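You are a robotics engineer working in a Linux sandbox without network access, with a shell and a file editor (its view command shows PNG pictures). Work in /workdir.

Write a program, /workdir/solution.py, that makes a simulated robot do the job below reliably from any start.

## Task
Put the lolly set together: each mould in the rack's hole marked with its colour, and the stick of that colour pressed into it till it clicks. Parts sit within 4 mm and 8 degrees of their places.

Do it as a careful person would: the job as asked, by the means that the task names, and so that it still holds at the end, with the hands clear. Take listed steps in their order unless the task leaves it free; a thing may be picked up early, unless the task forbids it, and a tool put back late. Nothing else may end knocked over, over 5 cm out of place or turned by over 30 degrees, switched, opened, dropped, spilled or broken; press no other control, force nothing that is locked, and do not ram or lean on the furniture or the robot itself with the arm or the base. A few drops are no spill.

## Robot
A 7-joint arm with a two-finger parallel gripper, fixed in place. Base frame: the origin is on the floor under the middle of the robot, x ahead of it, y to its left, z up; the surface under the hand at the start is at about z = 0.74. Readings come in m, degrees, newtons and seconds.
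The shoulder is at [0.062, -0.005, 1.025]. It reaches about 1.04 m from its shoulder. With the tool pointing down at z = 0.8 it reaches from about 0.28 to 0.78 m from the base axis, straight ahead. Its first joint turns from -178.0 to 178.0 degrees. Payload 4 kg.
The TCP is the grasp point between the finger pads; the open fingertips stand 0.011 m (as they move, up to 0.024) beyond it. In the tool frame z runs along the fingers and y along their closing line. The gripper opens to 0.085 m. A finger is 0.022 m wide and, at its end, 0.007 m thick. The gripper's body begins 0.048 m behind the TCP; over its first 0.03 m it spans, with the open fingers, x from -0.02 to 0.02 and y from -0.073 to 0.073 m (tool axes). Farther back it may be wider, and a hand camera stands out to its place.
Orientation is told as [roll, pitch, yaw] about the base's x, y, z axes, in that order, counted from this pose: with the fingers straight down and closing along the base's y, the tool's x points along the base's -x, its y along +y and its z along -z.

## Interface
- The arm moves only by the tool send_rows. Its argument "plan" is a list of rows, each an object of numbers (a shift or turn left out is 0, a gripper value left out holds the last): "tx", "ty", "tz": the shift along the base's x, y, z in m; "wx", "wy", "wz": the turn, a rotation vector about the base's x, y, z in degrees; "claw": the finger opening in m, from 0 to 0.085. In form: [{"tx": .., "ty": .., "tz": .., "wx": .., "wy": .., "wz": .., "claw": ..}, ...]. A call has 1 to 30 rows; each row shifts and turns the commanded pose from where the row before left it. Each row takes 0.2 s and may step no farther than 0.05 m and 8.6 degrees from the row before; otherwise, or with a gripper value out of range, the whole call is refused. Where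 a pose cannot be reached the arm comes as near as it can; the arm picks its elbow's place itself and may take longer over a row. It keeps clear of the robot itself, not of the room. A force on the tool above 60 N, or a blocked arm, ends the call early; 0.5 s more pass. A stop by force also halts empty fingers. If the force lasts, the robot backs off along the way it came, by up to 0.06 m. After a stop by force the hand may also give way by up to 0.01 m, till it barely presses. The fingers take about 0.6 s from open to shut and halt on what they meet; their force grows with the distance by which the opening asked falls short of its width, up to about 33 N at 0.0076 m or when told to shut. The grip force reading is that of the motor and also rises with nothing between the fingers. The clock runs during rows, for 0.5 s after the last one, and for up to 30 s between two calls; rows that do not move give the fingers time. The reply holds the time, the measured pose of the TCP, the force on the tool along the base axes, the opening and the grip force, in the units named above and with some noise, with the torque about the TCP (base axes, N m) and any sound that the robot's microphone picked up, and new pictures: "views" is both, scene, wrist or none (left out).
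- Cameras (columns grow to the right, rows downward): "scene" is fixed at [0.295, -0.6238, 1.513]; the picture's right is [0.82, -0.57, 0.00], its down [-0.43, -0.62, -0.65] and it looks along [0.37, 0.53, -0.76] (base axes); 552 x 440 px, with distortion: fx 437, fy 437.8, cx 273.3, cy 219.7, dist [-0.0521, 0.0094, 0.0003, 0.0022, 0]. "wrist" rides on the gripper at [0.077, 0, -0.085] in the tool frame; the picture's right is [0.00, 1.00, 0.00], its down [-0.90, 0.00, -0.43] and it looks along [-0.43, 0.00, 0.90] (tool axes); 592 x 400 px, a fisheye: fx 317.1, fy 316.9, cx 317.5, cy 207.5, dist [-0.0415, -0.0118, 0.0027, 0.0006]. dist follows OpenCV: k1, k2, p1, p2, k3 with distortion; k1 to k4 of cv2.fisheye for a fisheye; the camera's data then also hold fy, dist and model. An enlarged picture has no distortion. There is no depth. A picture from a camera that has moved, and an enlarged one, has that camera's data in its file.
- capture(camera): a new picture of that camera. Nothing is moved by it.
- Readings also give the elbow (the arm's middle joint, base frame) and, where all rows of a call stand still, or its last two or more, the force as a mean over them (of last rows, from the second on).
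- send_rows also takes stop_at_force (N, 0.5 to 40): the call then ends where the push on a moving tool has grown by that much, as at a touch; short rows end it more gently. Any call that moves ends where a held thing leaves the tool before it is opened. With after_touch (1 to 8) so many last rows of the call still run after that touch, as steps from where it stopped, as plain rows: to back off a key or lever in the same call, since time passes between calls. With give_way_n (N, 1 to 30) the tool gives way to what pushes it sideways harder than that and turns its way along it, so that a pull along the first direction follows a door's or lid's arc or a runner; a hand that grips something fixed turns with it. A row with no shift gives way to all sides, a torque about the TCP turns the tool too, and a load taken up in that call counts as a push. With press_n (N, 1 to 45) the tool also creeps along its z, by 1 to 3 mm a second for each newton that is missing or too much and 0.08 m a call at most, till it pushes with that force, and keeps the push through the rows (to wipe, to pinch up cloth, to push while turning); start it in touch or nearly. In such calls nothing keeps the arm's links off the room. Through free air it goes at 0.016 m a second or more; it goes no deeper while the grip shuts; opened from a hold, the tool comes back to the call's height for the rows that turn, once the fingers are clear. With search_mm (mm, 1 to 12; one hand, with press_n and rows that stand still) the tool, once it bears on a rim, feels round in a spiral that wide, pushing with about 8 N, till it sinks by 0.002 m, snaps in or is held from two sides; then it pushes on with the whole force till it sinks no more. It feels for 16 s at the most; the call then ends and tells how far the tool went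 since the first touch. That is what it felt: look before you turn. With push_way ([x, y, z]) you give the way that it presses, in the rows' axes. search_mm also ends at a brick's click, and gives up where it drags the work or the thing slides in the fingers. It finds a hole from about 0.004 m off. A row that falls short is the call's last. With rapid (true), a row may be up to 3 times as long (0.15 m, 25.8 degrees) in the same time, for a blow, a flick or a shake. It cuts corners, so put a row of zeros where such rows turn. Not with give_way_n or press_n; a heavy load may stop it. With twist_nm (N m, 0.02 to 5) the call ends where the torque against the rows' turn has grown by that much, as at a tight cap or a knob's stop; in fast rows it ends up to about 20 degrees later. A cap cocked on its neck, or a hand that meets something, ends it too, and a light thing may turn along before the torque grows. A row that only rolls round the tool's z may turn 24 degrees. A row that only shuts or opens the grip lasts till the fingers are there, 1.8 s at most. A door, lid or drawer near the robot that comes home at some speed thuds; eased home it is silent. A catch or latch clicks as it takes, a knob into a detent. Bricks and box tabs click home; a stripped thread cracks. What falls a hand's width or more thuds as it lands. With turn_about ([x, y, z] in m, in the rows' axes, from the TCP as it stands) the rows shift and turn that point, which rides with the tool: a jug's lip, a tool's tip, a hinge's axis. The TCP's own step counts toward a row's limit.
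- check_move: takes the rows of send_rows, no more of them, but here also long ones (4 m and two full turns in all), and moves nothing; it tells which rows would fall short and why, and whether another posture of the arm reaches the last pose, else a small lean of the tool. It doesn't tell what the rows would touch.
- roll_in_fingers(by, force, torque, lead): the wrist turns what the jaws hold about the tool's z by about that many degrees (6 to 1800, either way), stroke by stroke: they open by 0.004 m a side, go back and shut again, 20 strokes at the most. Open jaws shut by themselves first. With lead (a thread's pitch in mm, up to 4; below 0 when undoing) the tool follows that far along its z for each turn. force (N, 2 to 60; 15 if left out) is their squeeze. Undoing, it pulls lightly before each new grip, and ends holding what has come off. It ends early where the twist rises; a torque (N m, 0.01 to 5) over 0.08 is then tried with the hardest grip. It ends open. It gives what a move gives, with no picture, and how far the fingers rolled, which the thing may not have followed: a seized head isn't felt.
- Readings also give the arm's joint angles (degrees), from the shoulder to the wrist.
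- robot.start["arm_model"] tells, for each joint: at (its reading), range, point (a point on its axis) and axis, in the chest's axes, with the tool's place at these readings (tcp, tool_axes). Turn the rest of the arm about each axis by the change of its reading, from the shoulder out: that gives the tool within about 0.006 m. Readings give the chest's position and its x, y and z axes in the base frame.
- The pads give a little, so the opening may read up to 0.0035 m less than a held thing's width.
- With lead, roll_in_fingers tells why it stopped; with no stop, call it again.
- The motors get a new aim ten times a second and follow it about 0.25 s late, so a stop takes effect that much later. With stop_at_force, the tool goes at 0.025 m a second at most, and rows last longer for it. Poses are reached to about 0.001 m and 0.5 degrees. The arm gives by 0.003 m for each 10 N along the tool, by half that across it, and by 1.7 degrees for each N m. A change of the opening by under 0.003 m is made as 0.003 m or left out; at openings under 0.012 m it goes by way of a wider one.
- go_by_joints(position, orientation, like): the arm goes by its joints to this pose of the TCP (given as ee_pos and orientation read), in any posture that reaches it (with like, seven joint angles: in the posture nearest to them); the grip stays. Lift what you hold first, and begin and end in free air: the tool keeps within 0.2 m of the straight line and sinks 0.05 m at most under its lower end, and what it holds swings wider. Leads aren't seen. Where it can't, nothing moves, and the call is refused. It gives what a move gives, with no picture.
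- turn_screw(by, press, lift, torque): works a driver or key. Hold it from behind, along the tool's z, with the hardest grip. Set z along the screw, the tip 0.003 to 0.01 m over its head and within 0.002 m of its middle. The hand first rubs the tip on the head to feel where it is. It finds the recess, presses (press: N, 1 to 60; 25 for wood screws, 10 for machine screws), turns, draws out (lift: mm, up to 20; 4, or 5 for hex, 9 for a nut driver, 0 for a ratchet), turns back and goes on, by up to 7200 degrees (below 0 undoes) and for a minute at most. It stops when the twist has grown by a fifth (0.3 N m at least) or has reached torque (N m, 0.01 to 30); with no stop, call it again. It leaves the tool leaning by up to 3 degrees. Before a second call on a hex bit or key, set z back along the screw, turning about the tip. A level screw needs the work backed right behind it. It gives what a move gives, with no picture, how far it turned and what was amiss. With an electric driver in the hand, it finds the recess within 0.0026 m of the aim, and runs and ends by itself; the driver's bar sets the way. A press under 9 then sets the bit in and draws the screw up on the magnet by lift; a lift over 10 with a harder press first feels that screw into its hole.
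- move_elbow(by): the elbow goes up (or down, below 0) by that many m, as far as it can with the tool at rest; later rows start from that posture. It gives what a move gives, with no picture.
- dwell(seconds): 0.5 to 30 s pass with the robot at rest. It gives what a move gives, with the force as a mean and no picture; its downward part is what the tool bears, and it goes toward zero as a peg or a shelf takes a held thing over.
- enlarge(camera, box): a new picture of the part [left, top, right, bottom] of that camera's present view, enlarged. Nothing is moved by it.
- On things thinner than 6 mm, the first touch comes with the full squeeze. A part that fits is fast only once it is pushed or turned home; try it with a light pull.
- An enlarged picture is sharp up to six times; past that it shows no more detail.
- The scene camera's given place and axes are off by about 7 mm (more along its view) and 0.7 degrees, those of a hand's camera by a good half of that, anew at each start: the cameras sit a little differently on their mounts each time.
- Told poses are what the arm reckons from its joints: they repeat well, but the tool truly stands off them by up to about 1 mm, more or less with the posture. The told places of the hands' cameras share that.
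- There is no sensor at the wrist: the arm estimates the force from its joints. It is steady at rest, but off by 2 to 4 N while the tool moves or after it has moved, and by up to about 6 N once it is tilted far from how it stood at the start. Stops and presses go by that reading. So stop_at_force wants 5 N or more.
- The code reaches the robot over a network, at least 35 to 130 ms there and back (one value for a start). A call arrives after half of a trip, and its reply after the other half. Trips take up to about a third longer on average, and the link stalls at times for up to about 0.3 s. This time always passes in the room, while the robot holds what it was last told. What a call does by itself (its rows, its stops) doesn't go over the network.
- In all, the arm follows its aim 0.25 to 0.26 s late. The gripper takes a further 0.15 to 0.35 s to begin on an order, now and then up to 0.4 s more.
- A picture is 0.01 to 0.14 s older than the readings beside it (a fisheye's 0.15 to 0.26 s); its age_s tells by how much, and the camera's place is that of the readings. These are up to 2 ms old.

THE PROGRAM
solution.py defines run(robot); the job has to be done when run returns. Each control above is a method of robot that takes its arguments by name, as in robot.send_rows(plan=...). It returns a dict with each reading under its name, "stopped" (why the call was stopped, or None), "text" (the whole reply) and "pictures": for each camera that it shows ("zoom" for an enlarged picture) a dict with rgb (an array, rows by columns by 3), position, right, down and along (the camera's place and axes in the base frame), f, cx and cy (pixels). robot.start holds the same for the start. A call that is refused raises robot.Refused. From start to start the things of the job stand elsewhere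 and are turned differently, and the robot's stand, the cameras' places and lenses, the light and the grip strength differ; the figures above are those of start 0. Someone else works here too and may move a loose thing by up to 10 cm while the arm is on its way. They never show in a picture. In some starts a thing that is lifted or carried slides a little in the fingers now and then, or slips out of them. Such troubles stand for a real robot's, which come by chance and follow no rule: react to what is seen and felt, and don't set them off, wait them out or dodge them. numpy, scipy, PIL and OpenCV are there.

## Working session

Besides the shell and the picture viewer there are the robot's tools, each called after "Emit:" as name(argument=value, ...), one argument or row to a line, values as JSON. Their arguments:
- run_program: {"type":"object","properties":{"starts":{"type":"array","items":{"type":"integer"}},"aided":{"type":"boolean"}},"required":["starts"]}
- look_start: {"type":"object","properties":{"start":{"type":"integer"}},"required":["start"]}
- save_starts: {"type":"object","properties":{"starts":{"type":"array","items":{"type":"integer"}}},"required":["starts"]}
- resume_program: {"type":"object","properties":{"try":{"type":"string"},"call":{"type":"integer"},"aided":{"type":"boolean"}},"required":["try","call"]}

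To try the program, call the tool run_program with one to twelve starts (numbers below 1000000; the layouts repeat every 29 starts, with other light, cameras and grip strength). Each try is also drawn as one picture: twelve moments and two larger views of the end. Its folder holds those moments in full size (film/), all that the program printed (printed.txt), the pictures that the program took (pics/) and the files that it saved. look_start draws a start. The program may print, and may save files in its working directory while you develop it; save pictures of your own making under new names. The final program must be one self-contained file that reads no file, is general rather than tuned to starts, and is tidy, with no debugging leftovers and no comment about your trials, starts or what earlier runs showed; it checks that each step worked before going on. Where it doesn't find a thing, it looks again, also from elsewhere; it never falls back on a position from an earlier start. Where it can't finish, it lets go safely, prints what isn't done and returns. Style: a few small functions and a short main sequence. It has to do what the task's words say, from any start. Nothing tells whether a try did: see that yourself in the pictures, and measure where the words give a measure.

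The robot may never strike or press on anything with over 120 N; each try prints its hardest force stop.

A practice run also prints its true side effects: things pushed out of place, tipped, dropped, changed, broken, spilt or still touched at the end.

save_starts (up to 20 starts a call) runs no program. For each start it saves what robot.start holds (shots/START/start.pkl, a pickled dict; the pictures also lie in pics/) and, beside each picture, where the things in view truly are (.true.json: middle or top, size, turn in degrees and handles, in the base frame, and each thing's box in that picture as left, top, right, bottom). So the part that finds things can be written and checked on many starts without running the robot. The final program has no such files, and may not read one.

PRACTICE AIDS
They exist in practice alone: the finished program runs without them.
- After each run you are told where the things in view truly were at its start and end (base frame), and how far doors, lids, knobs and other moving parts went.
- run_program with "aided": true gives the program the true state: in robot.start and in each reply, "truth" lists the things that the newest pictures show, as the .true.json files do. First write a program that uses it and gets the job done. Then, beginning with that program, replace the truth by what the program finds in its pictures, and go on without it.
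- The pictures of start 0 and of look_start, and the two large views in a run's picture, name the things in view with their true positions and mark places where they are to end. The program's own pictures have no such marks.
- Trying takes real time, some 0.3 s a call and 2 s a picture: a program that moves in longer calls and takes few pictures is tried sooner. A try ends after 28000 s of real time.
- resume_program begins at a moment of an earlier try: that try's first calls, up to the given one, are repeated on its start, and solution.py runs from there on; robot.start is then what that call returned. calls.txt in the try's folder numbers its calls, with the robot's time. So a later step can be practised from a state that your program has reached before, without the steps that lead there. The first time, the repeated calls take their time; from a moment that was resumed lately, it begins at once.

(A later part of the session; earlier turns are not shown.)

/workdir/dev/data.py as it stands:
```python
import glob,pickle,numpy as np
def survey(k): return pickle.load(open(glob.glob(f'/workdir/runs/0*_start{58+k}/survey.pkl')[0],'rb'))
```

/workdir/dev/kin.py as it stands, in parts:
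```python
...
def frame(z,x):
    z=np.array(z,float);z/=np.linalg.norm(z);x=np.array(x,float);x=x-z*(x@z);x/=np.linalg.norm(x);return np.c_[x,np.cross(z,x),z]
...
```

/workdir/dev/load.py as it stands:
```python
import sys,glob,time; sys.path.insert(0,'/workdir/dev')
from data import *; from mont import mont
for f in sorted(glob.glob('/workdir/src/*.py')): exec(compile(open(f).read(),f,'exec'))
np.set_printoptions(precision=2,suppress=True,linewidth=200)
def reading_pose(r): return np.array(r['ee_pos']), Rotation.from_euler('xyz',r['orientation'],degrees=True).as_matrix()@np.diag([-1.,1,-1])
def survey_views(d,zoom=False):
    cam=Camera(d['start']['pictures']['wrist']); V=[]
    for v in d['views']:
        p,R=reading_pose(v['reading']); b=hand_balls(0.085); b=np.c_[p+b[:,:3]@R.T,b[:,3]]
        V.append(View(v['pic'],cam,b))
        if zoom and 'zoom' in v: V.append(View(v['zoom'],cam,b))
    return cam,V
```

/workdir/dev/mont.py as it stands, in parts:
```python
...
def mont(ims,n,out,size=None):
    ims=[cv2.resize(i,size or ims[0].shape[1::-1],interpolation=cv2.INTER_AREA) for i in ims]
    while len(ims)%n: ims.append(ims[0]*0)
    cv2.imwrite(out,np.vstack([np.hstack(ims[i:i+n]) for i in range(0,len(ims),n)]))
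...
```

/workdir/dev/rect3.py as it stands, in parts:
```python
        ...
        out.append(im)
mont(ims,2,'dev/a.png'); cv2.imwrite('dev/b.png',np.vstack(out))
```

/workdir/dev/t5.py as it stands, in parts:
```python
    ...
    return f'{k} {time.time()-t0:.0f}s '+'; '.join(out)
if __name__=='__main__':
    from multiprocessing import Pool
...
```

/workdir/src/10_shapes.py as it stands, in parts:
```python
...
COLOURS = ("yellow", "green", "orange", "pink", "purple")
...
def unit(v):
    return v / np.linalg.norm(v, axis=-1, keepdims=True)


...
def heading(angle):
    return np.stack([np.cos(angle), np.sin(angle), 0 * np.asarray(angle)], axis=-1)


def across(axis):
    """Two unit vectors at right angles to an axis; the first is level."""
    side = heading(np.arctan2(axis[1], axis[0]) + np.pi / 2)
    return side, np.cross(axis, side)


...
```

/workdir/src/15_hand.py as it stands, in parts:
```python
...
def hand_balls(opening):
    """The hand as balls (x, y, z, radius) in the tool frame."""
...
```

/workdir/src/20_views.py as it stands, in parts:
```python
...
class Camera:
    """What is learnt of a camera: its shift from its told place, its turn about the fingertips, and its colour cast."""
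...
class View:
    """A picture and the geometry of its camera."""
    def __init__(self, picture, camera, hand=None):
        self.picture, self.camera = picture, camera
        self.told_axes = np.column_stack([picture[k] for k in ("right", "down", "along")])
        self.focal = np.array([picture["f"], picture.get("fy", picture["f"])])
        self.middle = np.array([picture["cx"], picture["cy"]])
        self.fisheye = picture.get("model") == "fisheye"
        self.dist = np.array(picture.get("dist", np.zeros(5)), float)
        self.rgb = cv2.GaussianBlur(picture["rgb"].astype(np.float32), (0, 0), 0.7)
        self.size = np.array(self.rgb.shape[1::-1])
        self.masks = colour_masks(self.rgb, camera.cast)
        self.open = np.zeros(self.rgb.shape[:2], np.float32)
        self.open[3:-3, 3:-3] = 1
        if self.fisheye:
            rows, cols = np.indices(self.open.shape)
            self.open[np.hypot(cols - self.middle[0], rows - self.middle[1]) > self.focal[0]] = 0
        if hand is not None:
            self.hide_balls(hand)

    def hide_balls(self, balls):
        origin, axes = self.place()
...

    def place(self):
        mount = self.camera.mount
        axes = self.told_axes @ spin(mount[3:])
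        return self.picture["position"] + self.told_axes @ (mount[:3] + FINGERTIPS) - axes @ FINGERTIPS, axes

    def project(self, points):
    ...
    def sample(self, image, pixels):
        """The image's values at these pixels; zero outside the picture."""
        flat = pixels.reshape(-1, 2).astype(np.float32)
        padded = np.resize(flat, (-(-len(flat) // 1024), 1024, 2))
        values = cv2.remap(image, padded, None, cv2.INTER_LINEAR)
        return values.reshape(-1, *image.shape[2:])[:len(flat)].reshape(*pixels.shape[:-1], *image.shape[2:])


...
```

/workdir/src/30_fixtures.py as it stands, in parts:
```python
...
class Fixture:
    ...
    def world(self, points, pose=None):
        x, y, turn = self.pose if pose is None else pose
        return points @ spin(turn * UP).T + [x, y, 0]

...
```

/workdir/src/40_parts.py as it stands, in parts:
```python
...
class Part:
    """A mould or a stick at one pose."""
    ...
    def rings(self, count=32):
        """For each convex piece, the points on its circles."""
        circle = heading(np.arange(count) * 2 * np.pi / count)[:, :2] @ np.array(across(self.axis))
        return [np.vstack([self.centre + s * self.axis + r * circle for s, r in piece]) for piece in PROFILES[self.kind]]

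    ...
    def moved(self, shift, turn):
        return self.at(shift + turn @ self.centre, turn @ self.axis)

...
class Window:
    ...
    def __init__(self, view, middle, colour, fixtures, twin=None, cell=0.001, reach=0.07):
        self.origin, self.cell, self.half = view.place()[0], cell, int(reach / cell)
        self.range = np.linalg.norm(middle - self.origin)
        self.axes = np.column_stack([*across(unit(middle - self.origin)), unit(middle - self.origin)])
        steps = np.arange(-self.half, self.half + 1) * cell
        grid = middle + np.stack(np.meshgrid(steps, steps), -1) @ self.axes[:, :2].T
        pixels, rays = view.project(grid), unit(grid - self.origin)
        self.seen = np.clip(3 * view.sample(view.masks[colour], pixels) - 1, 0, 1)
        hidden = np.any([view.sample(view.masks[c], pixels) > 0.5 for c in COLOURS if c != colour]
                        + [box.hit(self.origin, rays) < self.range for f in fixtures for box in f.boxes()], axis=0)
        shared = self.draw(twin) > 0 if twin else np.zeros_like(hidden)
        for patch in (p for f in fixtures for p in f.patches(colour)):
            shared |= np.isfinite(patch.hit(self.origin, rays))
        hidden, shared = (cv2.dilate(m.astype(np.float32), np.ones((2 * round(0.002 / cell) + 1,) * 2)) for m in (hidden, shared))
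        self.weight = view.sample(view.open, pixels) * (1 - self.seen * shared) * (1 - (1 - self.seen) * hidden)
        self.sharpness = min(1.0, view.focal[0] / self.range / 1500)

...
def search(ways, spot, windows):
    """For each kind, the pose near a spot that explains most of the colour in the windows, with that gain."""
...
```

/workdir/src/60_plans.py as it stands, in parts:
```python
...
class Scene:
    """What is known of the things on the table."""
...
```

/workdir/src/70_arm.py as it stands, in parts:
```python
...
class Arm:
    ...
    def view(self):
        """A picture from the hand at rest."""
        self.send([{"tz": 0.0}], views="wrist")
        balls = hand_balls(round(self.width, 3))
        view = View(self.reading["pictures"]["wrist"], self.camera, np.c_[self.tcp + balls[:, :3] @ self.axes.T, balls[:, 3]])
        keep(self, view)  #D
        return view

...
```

```bash
cd /workdir; L=runs/013_start0/log.txt; grep -v '^  go\|^  view\|^  rows\|^   >' $L | sed 's/  */ /g' | cut -c1-200| tail -42; tail -28 $L | grep '>\|rows' | sed 's/  */ /g' | cut -c1-700
```

```text
orange mould [ 0.509 -0.4238 0.779 ] [-0. -0. -1.] [0.93 5. ]
orange stick [ 0.7297 -0.3789 0.7673] [-0.0835 0.9026 0.4224] [0.91 4.74]
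pink mould [0.5297 0.1511 0.779 ] [-0. -0. -1.] [0.94 4. ]
pink stick [ 0.4176 -0.1709 0.7673] [-0.063 -0.9042 0.4224] [0.89 1.32]
purple mould [0.7122 0.2326 0.779 ] [-0. -0. -1.] [0.93 4.97]
purple stick [ 0.4302 -0.0923 0.7673] [-0.1917 -0.8859 0.4224] [0.94 1.17]
PICK pink mould True 0.8043683394431067 [0. 0. 1.] 0.0385 0.0625
sight pink mould [-0.8687 0.2147 0. ] [-0. -0. -1.] [0.96 1. ]
sight pink mould [ 0.4648 -0.3114 0. ] [-0. -0. -1.] [0.97 1. ]
inhand [ 0. 0. 37.7537] [ 0.374 0.1575 37.7316] [0. 0. 1.] [-0.0315 0.0027 0.9995] [0.97 0.3 ] world [ 0.6318 -0.1876 0.8791] [-0.0298 -0.0027 -0.9996]
rack [0.8429] [ 0.6328 -0.1219 4.6767]
goal tcp [ 0.6289 -0.1877 0.8227] [ 0.6305 -0.1878 0.785 ]
sight pink mould [ 0.4025 -0.2552 -0.2978] [ 0.002 -0.0002 -1. ] [0.96 0.56]
PICK pink stick False 3.0524397759175455 [ 0.766 0. -0.6428] 0.008 0.032
sight pink stick [ 0.5198 1.023 -0. ] [-0.072 -0.9036 0.4224] [0.96 1. ]
sight pink stick [0.0126 0.0018 0. ] [-0.0706 -0.9037 0.4224] [0.96 0.9 ]
inhand [-13.7888 0. 29.0702] [-14.0245 0.0002 28.9502] [ 0.766 0. -0.6428] [ 0.7654 0. -0.6436] [0.65 0.03] world [0.5202 0.1405 0.8674] [ 0.7106 -0.5606 0.4252]
goal tcp [0.5366 0.127 0.7916] [0.52 0.14 0.7673]
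sight pink stick [-6.9949 -5.8306 -0.5695] [ 0.6694 -0.4895 0.5588] [0.88 0.99]
PICK orange mould True 0.8930761289614879 [0. 0. 1.] 0.0385 0.0625
sight orange mould [-0.0947 -0.3238 0. ] [-0. -0. -1.] [0.98 1. ]
sight orange mould [ 0.0746 -0.1868 0. ] [-0. -0. -1.] [0.98 1. ]
inhand [ 0. 0. 37.7537] [-0.0446 0.1436 37.6569] [0. 0. 1.] [-0.0267 0.0024 0.9996] [0.98 0.33] world [ 0.6323 -0.1226 0.8788] [-0.0194 0.0135 -0.9997]
rack [0.7546] [ 0.6333 -0.121 4.6757]
goal tcp [ 0.6327 -0.1203 0.8226] [ 0.6333 -0.121 0.785 ]
sight orange mould [ 0.2292 -0.4562 -0.6475] [ 0.0021 -0.0013 -1. ] [0.94 0.59]
PICK orange stick False 3.0850213610174784 [-0.766 0. -0.6428] 0.008 0.032
sight orange stick [ 0.7683 1.2704 -0. ] [-0.0605 0.9044 0.4224] [0.95 1. ]
sight orange stick [-0.1082 0.455 -0. ] [-0.0551 0.9047 0.4224] [0.95 0.98]
inhand [13.7888 0. 29.0702] [12.8802 -0.0648 31.0221] [-0.766 0. -0.6428] [-0.7749 -0.0031 -0.632 ] [0.91 0.77] world [ 0.4207 -0.2203 0.8645] [0.8375 0.3648 0.4067]
goal tcp [ 0.4384 -0.2119 0.7942] [ 0.42 -0.22 0.7673]
sight orange stick [-3.4462 5.3142 0. ] [0.8339 0.3552 0.4224] [0.57 1. ]
PICK orange stick True 3.9112351962774934 [-0.9781 0. 0.2079] 0.016 0.04
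sight orange stick [ 0.7409 5.5995 -0. ] [0.7215 0.5486 0.4224] [0.8 1. ]
sight orange stick [-0.6071 1.2097 0. ] [0.7158 0.556 0.4224] [0.88 0.88]
inhand [-28.8554 0. 26.6334] [-28.3703 0.0196 27.0968] [-0.9781 0. 0.2079] [-0.9871 -0.0022 0.1601] [0.96 0.19] world [ 0.634 -0.1216 0.8888] [-0.0097 0.0496 -0.9987]
rack [0.] [ 0.6333 -0.121 4.6757]
goal tcp [ 0.6276 -0.0996 0.8459] [ 0.6333 -0.121 0.8136]
inhand [-28.3703 0.0196 27.0968] [-28.5398 0.0818 27.1066] [-0.9871 -0.0022 0.1601] [-0.9877 -0.0087 0.156 ] [0.97 0.19] world [ 0.6335 -0.121 0.8278] [ 0.0044 0.0034 -1. ]
inhand [-28.5398 0.0818 27.1066] [-28.4642 0.0818 27.1716] [-0.9877 -0.0087 0.156 ] [-0.9888 -0.0087 0.1492] [0.97 0.15] world [ 0.6337 -0.1212 0.8126] [ 0.0062 0.0074 -1. ]
inhand [-28.4642 0.0818 27.1716] [-28.2909 0.0726 27.2746] [-0.9888 -0.0087 0.1492] [-0.9901 -0.0078 0.1405] [0.98 0.15] world [ 0.6342 -0.1208 0.8123] [ 0.0012 0.0134 -0.9999]
sight orange stick [ 1.0525 -0.4077 -0.2296] [ 0.0056 -0.0022 -1. ] [0.91 0.27]
 rows 1 {}
 > 214.3 [ 0.6271 -0.1001 0.9216] [1.3, 80.8, 106.6] F [0.5, -0.7, 0.5] w 0.0157 32.9 [ 28. 59. 11. 90. -106. -78. 33.] 
 rows 4 {}
 > 215.9 [ 0.6283 -0.0991 0.8606] [1.0, 80.9, 105.8] F [-0.7, 0.5, 2.1] w 0.0157 32.6 [ 28. 67. 10. 87. -107. -78. 28.] 
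 rows 1 {'views': 'wrist'}
 > 216.7 [ 0.628 -0.0994 0.8603] [1.3, 80.9, 106.1] F [-1.4, 0.2, 1.3] w 0.0157 32.6 [ 28. 67. 10. 87. -107. -78. 28.] 
 rows 19 {'stop_at_force': 7}
 > 221.3 [ 0.6281 -0.0994 0.8449] [0.3, 81.1, 105.1] F [1.6, -0.3, 4.1] w 0.0157 32.0 [ 28. 69. 10. 86. -107. -77. 27.] 
 rows 1 {'views': 'wrist'}
 > 222.1 [ 0.6281 -0.0995 0.8449] [0.3, 81.1, 105.1] F [1.6, -0.3, 4.2] w 0.0157 32.9 [ 28. 69. 10. 86. -107. -77. 27.] 
 rows 10 {'press_n': 30, 'push_way': [0, 0, -1], 'search_mm': 4}
 > 224.4 [ 0.6284 -0.0989 0.8444] [1.2, 81.2, 106.0] F [1.4, 1.3, 3.1] w 0.0157 32.5 [ 28. 69. 10. 86. -107. -77. 27.] the tool went since the first touch: [0.0006, 0.0003, -0.0006] | heard: snap | stopped in row 8: it sank and bears again, or is held from two sides; the commanded pose is now the measured one
 rows 1 {'views': 'wrist'}
 > 225.2 [ 0.6285 -0.0989 0.8444] [1.2, 81.2, 106.1] F [1.4, 1.2, 3.2] w 0.0157 32.8 [ 28. 69. 10. 86. -107. -77. 27.] 
 rows 1 {}
 > 226.6 [ 0.6286 -0.0991 0.8432] [1.3, 81.2, 106.2] F [0.7, -0.8, 1.8] w 0.0395 0.1 [ 28. 69. 10. 86. -107. -77. 27.] 
 rows 9 {}
 > 229.0 [0.5992 0.0053 0.9061] [-0.8, 80.7, 104.3] F [2.0, 0.5, -0.3] w 0.0395 0.1 [ 36. 63. 6. 84. -114. -88. 33.] 
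 rows 1 {'views': 'wrist'}
 > 229.8 [0.5995 0.0054 0.9061] [-0.8, 80.8, 104.2] F [2.3, 0.9, -0.2] w 0.0395 0.0 [ 37. 63. 6. 84. -114. -88. 33.] 
```

View /workdir/runs/013_start0/film.png

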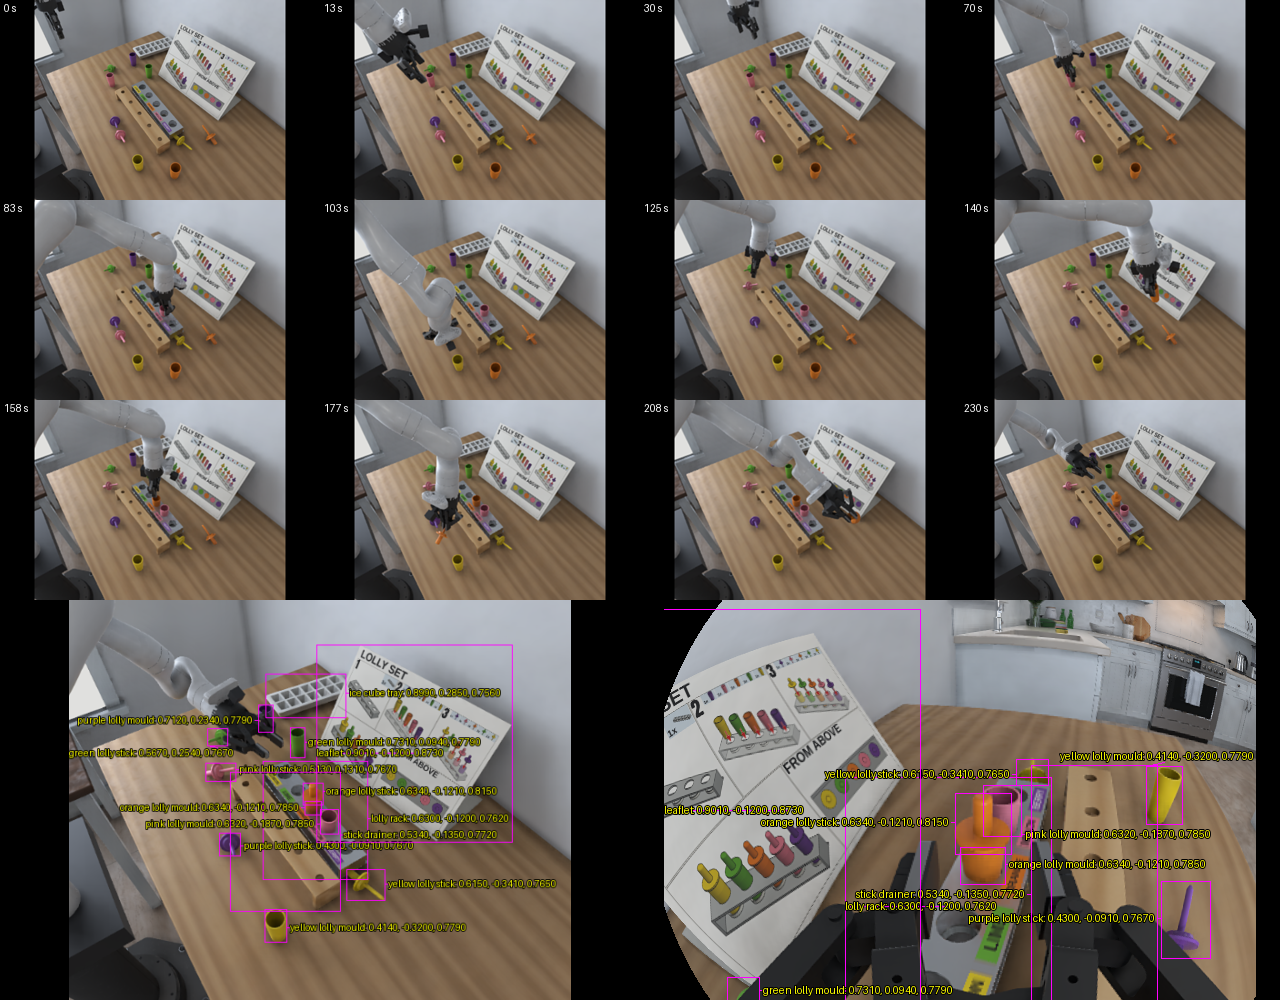

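```bash
cd /workdir
cat > dev/vv.py <<'E'
"""vv.py RUNDIR n n n ... : montage of kept views with overlays"""
from load import *
def loadview(run,n):
    d=pickle.load(open(f'{run}/view{n:03}.pkl','rb')); cam=Camera.__new__(Camera); cam.mount,cam.cast=d['mount'],d['cast']
    b=hand_balls(round(d['width'],3)); v=View(d['pic'],cam,np.c_[d['tcp']+b[:,:3]@d['axes'].T,b[:,3]]); S=Scene()
    for f,p in zip(S.fixtures,d['poses']): f.pose=p
    for p in d['parts']: p=Part(*p); S.parts[p.name]=p
    held=Part(*d['held']).moved(d['tcp'],d['axes']) if d['held'] else None
    return d,v,S,held
if __name__=='__main__':
    run=glob.glob('runs/'+sys.argv[1]+'*')[0]; ims=[]
    for n in map(int,sys.argv[2:]):
        d,v,S,held=loadview(run,n); im=v.picture['rgb'][...,::-1].copy()
        cs,_=cv2.findContours((v.open>0).astype(np.uint8),cv2.RETR_LIST,cv2.CHAIN_APPROX_NONE); cv2.drawContours(im,cs,-1,(255,128,0),1)
        P=[f.world(f.edges[:,:3]) for f in S.fixtures if f.pose is not None]
        for u in v.project(np.vstack(P)) if P else []: cv2.circle(im,(int(round(u[0])),int(round(u[1]))),0,(0,0,255),-1)
        for p in list(S.parts.values())+([held] if held else []):
            for r in p.rings(): cv2.polylines(im,[cv2.convexHull(np.round(v.project(r)).astype(np.int32))],True,(255,255,255),1)
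        cv2.putText(im,str(n),(3,15),0,.5,(0,255,255)); ims.append(im)
    mont(ims,min(3,len(ims)),'dev/a.png')
E
ls runs/013_start0/view* | tail -1; python3 dev/vv.py 013 10 14 15 22 26 28
```

```text
runs/013_start0/view030.pkl
```

View /workdir/dev/a.png

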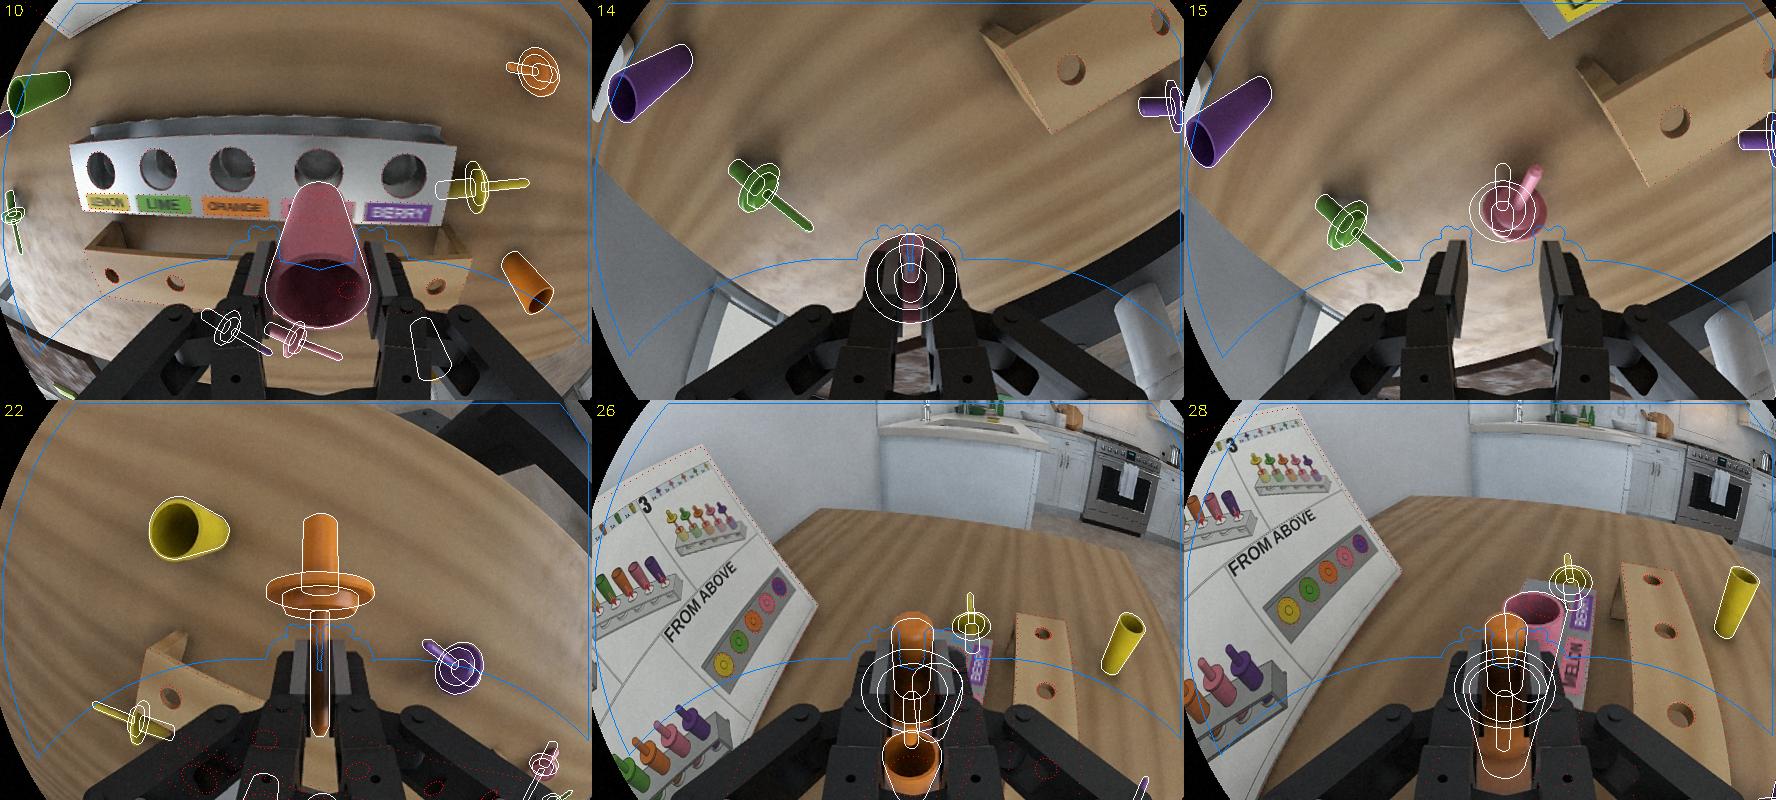

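```bash
cd /workdir; python3 - <<'E'
s=open('src/20_views.py').read()
a=s.index('        if hand is not None:'); b=s.index('    def place(self)')
s=s[:a]+'''        self.hand = np.zeros_like(self.open)
        if hand is not None:
            self.hand = self.cover(hand)

    def cover(self, balls):
        """An image that is 1 where these balls (x, y, z, radius) appear."""
        origin, axes = self.place()
        image, circle = np.zeros(self.open.shape, np.uint8), heading(np.arange(12) * np.pi / 6)[:, :2]
        for ball in balls[(balls[:, :3] - origin) @ axes[:, 2] > 0.03]:
            outline = ball[:3] + (ball[3] + 0.0015) * circle @ np.array(across(unit(ball[:3] - origin)))
            cv2.fillConvexPoly(image, np.round(self.project(outline)).astype(np.int32), 1)
        return image.astype(np.float32)

'''+s[b:]
s=s.replace('''        self.open = np.zeros(self.rgb.shape[:2], np.float32)
        self.open[3:-3, 3:-3] = 1
        if self.fisheye:
            rows, cols = np.indices(self.open.shape)
            self.open[np.hypot(cols - self.middle[0], rows - self.middle[1]) > self.focal[0]] = 0
        self.hand = np.zeros_like(self.open)
        if hand is not None:
            self.hand = self.cover(hand)
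''','''        self.frame = np.pad(np.ones(self.size[::-1] - 6, np.float32), 3)
        if self.fisheye:
            rows, cols = np.indices(self.frame.shape)
            self.frame[np.hypot(cols - self.middle[0], rows - self.middle[1]) > self.focal[0]] = 0
        self.open = self.frame if hand is None else self.frame * (1 - self.cover(hand))
''').replace("np.zeros(self.open.shape, np.uint8)","np.zeros(self.frame.shape, np.uint8)")
open('src/20_views.py','w').write(s)
s=open('src/40_parts.py').read()
s=s.replace('''        hidden = np.any([view.sample(view.masks[c], pixels) > 0.5 for c in COLOURS if c != colour]
''','''        hidden = np.any([view.sample(view.open, pixels) < 0.5, view.sample(view.rgb, pixels).max(-1) < 30]
                        + [view.sample(view.masks[c], pixels) > 0.5 for c in COLOURS if c != colour]
''').replace("self.weight = view.sample(view.open, pixels) *","self.weight = view.sample(view.frame, pixels) *")
open('src/40_parts.py','w').write(s)
s=open('src/15_hand.py').read()
open('src/15_hand.py','w').write(s)
E
python3 dev/vv.py 013 10 14 15 22 26 28; OMP_NUM_THREADS=1 timeout 570 python3 dev/t5.py > /tmp/t5.txt; python3 - <<'E'
import re
for l in open('/tmp/t5.txt'):
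    parts=l.strip().split('; '); h=parts[0].split()[:2]
    bad=[p for p in parts if 'STUCK' in p or 'NOROUTE' in p or float(re.search(r' (\d+\.\d)',p).group(1))>6]
    print(*h,len(parts),'RE',l.count('RE-'),bad)
E
```

```text
0 41s 10 RE 5 []
1 33s 9 RE 4 []
2 49s 10 RE 5 []
3 29s 12 RE 10 []
4 34s 9 RE 4 []
5 31s 10 RE 5 ['RE-pus b160w8 10.9S']
6 35s 7 RE 2 ["STUCK ['yellow stick']"]
7 51s 9 RE 4 []
8 30s 9 RE 4 []
9 34s 9 RE 4 []
10 23s 10 RE 5 ['RE-ors b105w47 7.6S', 'RE-pis b130w8 6.6']
11 40s 10 RE 5 ['11 40s RE-yes b115w8 6.5S']
12 37s 9 RE 4 []
13 37s 10 RE 5 ['RE-yes b-105w16 6.8S']
14 37s 9 RE 4 ['RE-yes b145w8 7.3S', 'RE-grs b115w47 6.1S']
15 38s 9 RE 4 ['RE-ors b-115w16 9.3S']
16 33s 10 RE 5 []
17 40s 10 RE 5 []
18 29s 8 RE 3 ['ors b-78w16 7.8S', 'RE-yes b-115w47 7.5S']
19 37s 9 RE 4 ['RE-yes b130w8 6.4S']
20 31s 7 RE 2 ["STUCK ['yellow stick']"]
21 32s 9 RE 4 ["STUCK ['pink stick']"]
22 57s 10 RE 5 ['RE-pus b130w8 6.2S']
23 32s 10 RE 5 []
24 33s 8 RE 3 []
25 38s 9 RE 4 []
26 41s 9 RE 4 ['RE-grs b-175w8 7.9S', 'RE-ors b115w47 6.1S']
27 58s 8 RE 3 ["STUCK ['yellow stick']"]
28 32s 9 RE 4 []
```

View /workdir/dev/a.png

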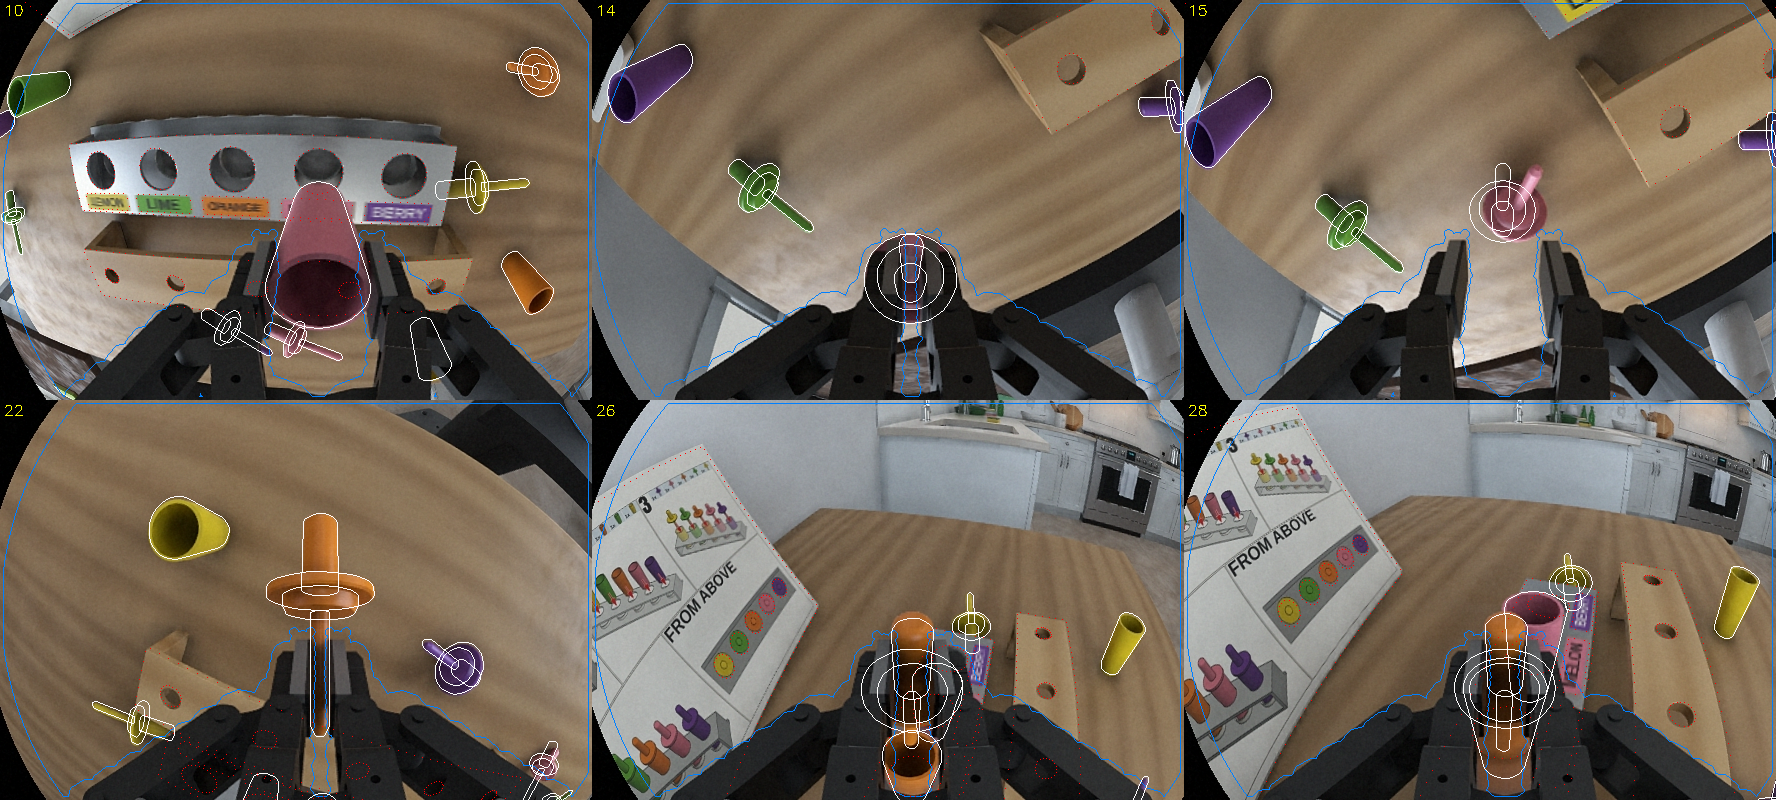

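```bash
cd /workdir; wc -l src/*.py dev/*.py; cat dev/build.sh
```

```text
   11 src/05_debug.py
   56 src/10_shapes.py
   30 src/15_hand.py
  106 src/20_views.py
  180 src/30_fixtures.py
  193 src/40_parts.py
   61 src/50_joints.py
  210 src/60_plans.py
   82 src/70_arm.py
   33 src/80_survey.py
   27 dev/col.py
    2 dev/data.py
   29 dev/dims.py
    6 dev/dims2.py
   19 dev/exp1.py
   40 dev/exp2.py
   32 dev/explore_lib.py
   19 dev/gview.py
   37 dev/kin.py
   12 dev/load.py
    7 dev/mont.py
   28 dev/prof.py
   16 dev/rect.py
   24 dev/rect2.py
   24 dev/rect3.py
   11 dev/t1.py
   16 dev/t2.py
   31 dev/t3.py
   15 dev/t4.py
   36 dev/t5.py
    7 dev/truth.py
   20 dev/vv.py
   10 dev/z.py
 1430 total
#!/bin/bash
# usage: build.sh [main.py]  (debug build)
cd /workdir; (for f in src/[0-8]*.py ${1:-src/9*.py}; do cat $f; echo; echo; done) > solution.py; python3 -m py_compile solution.py
```

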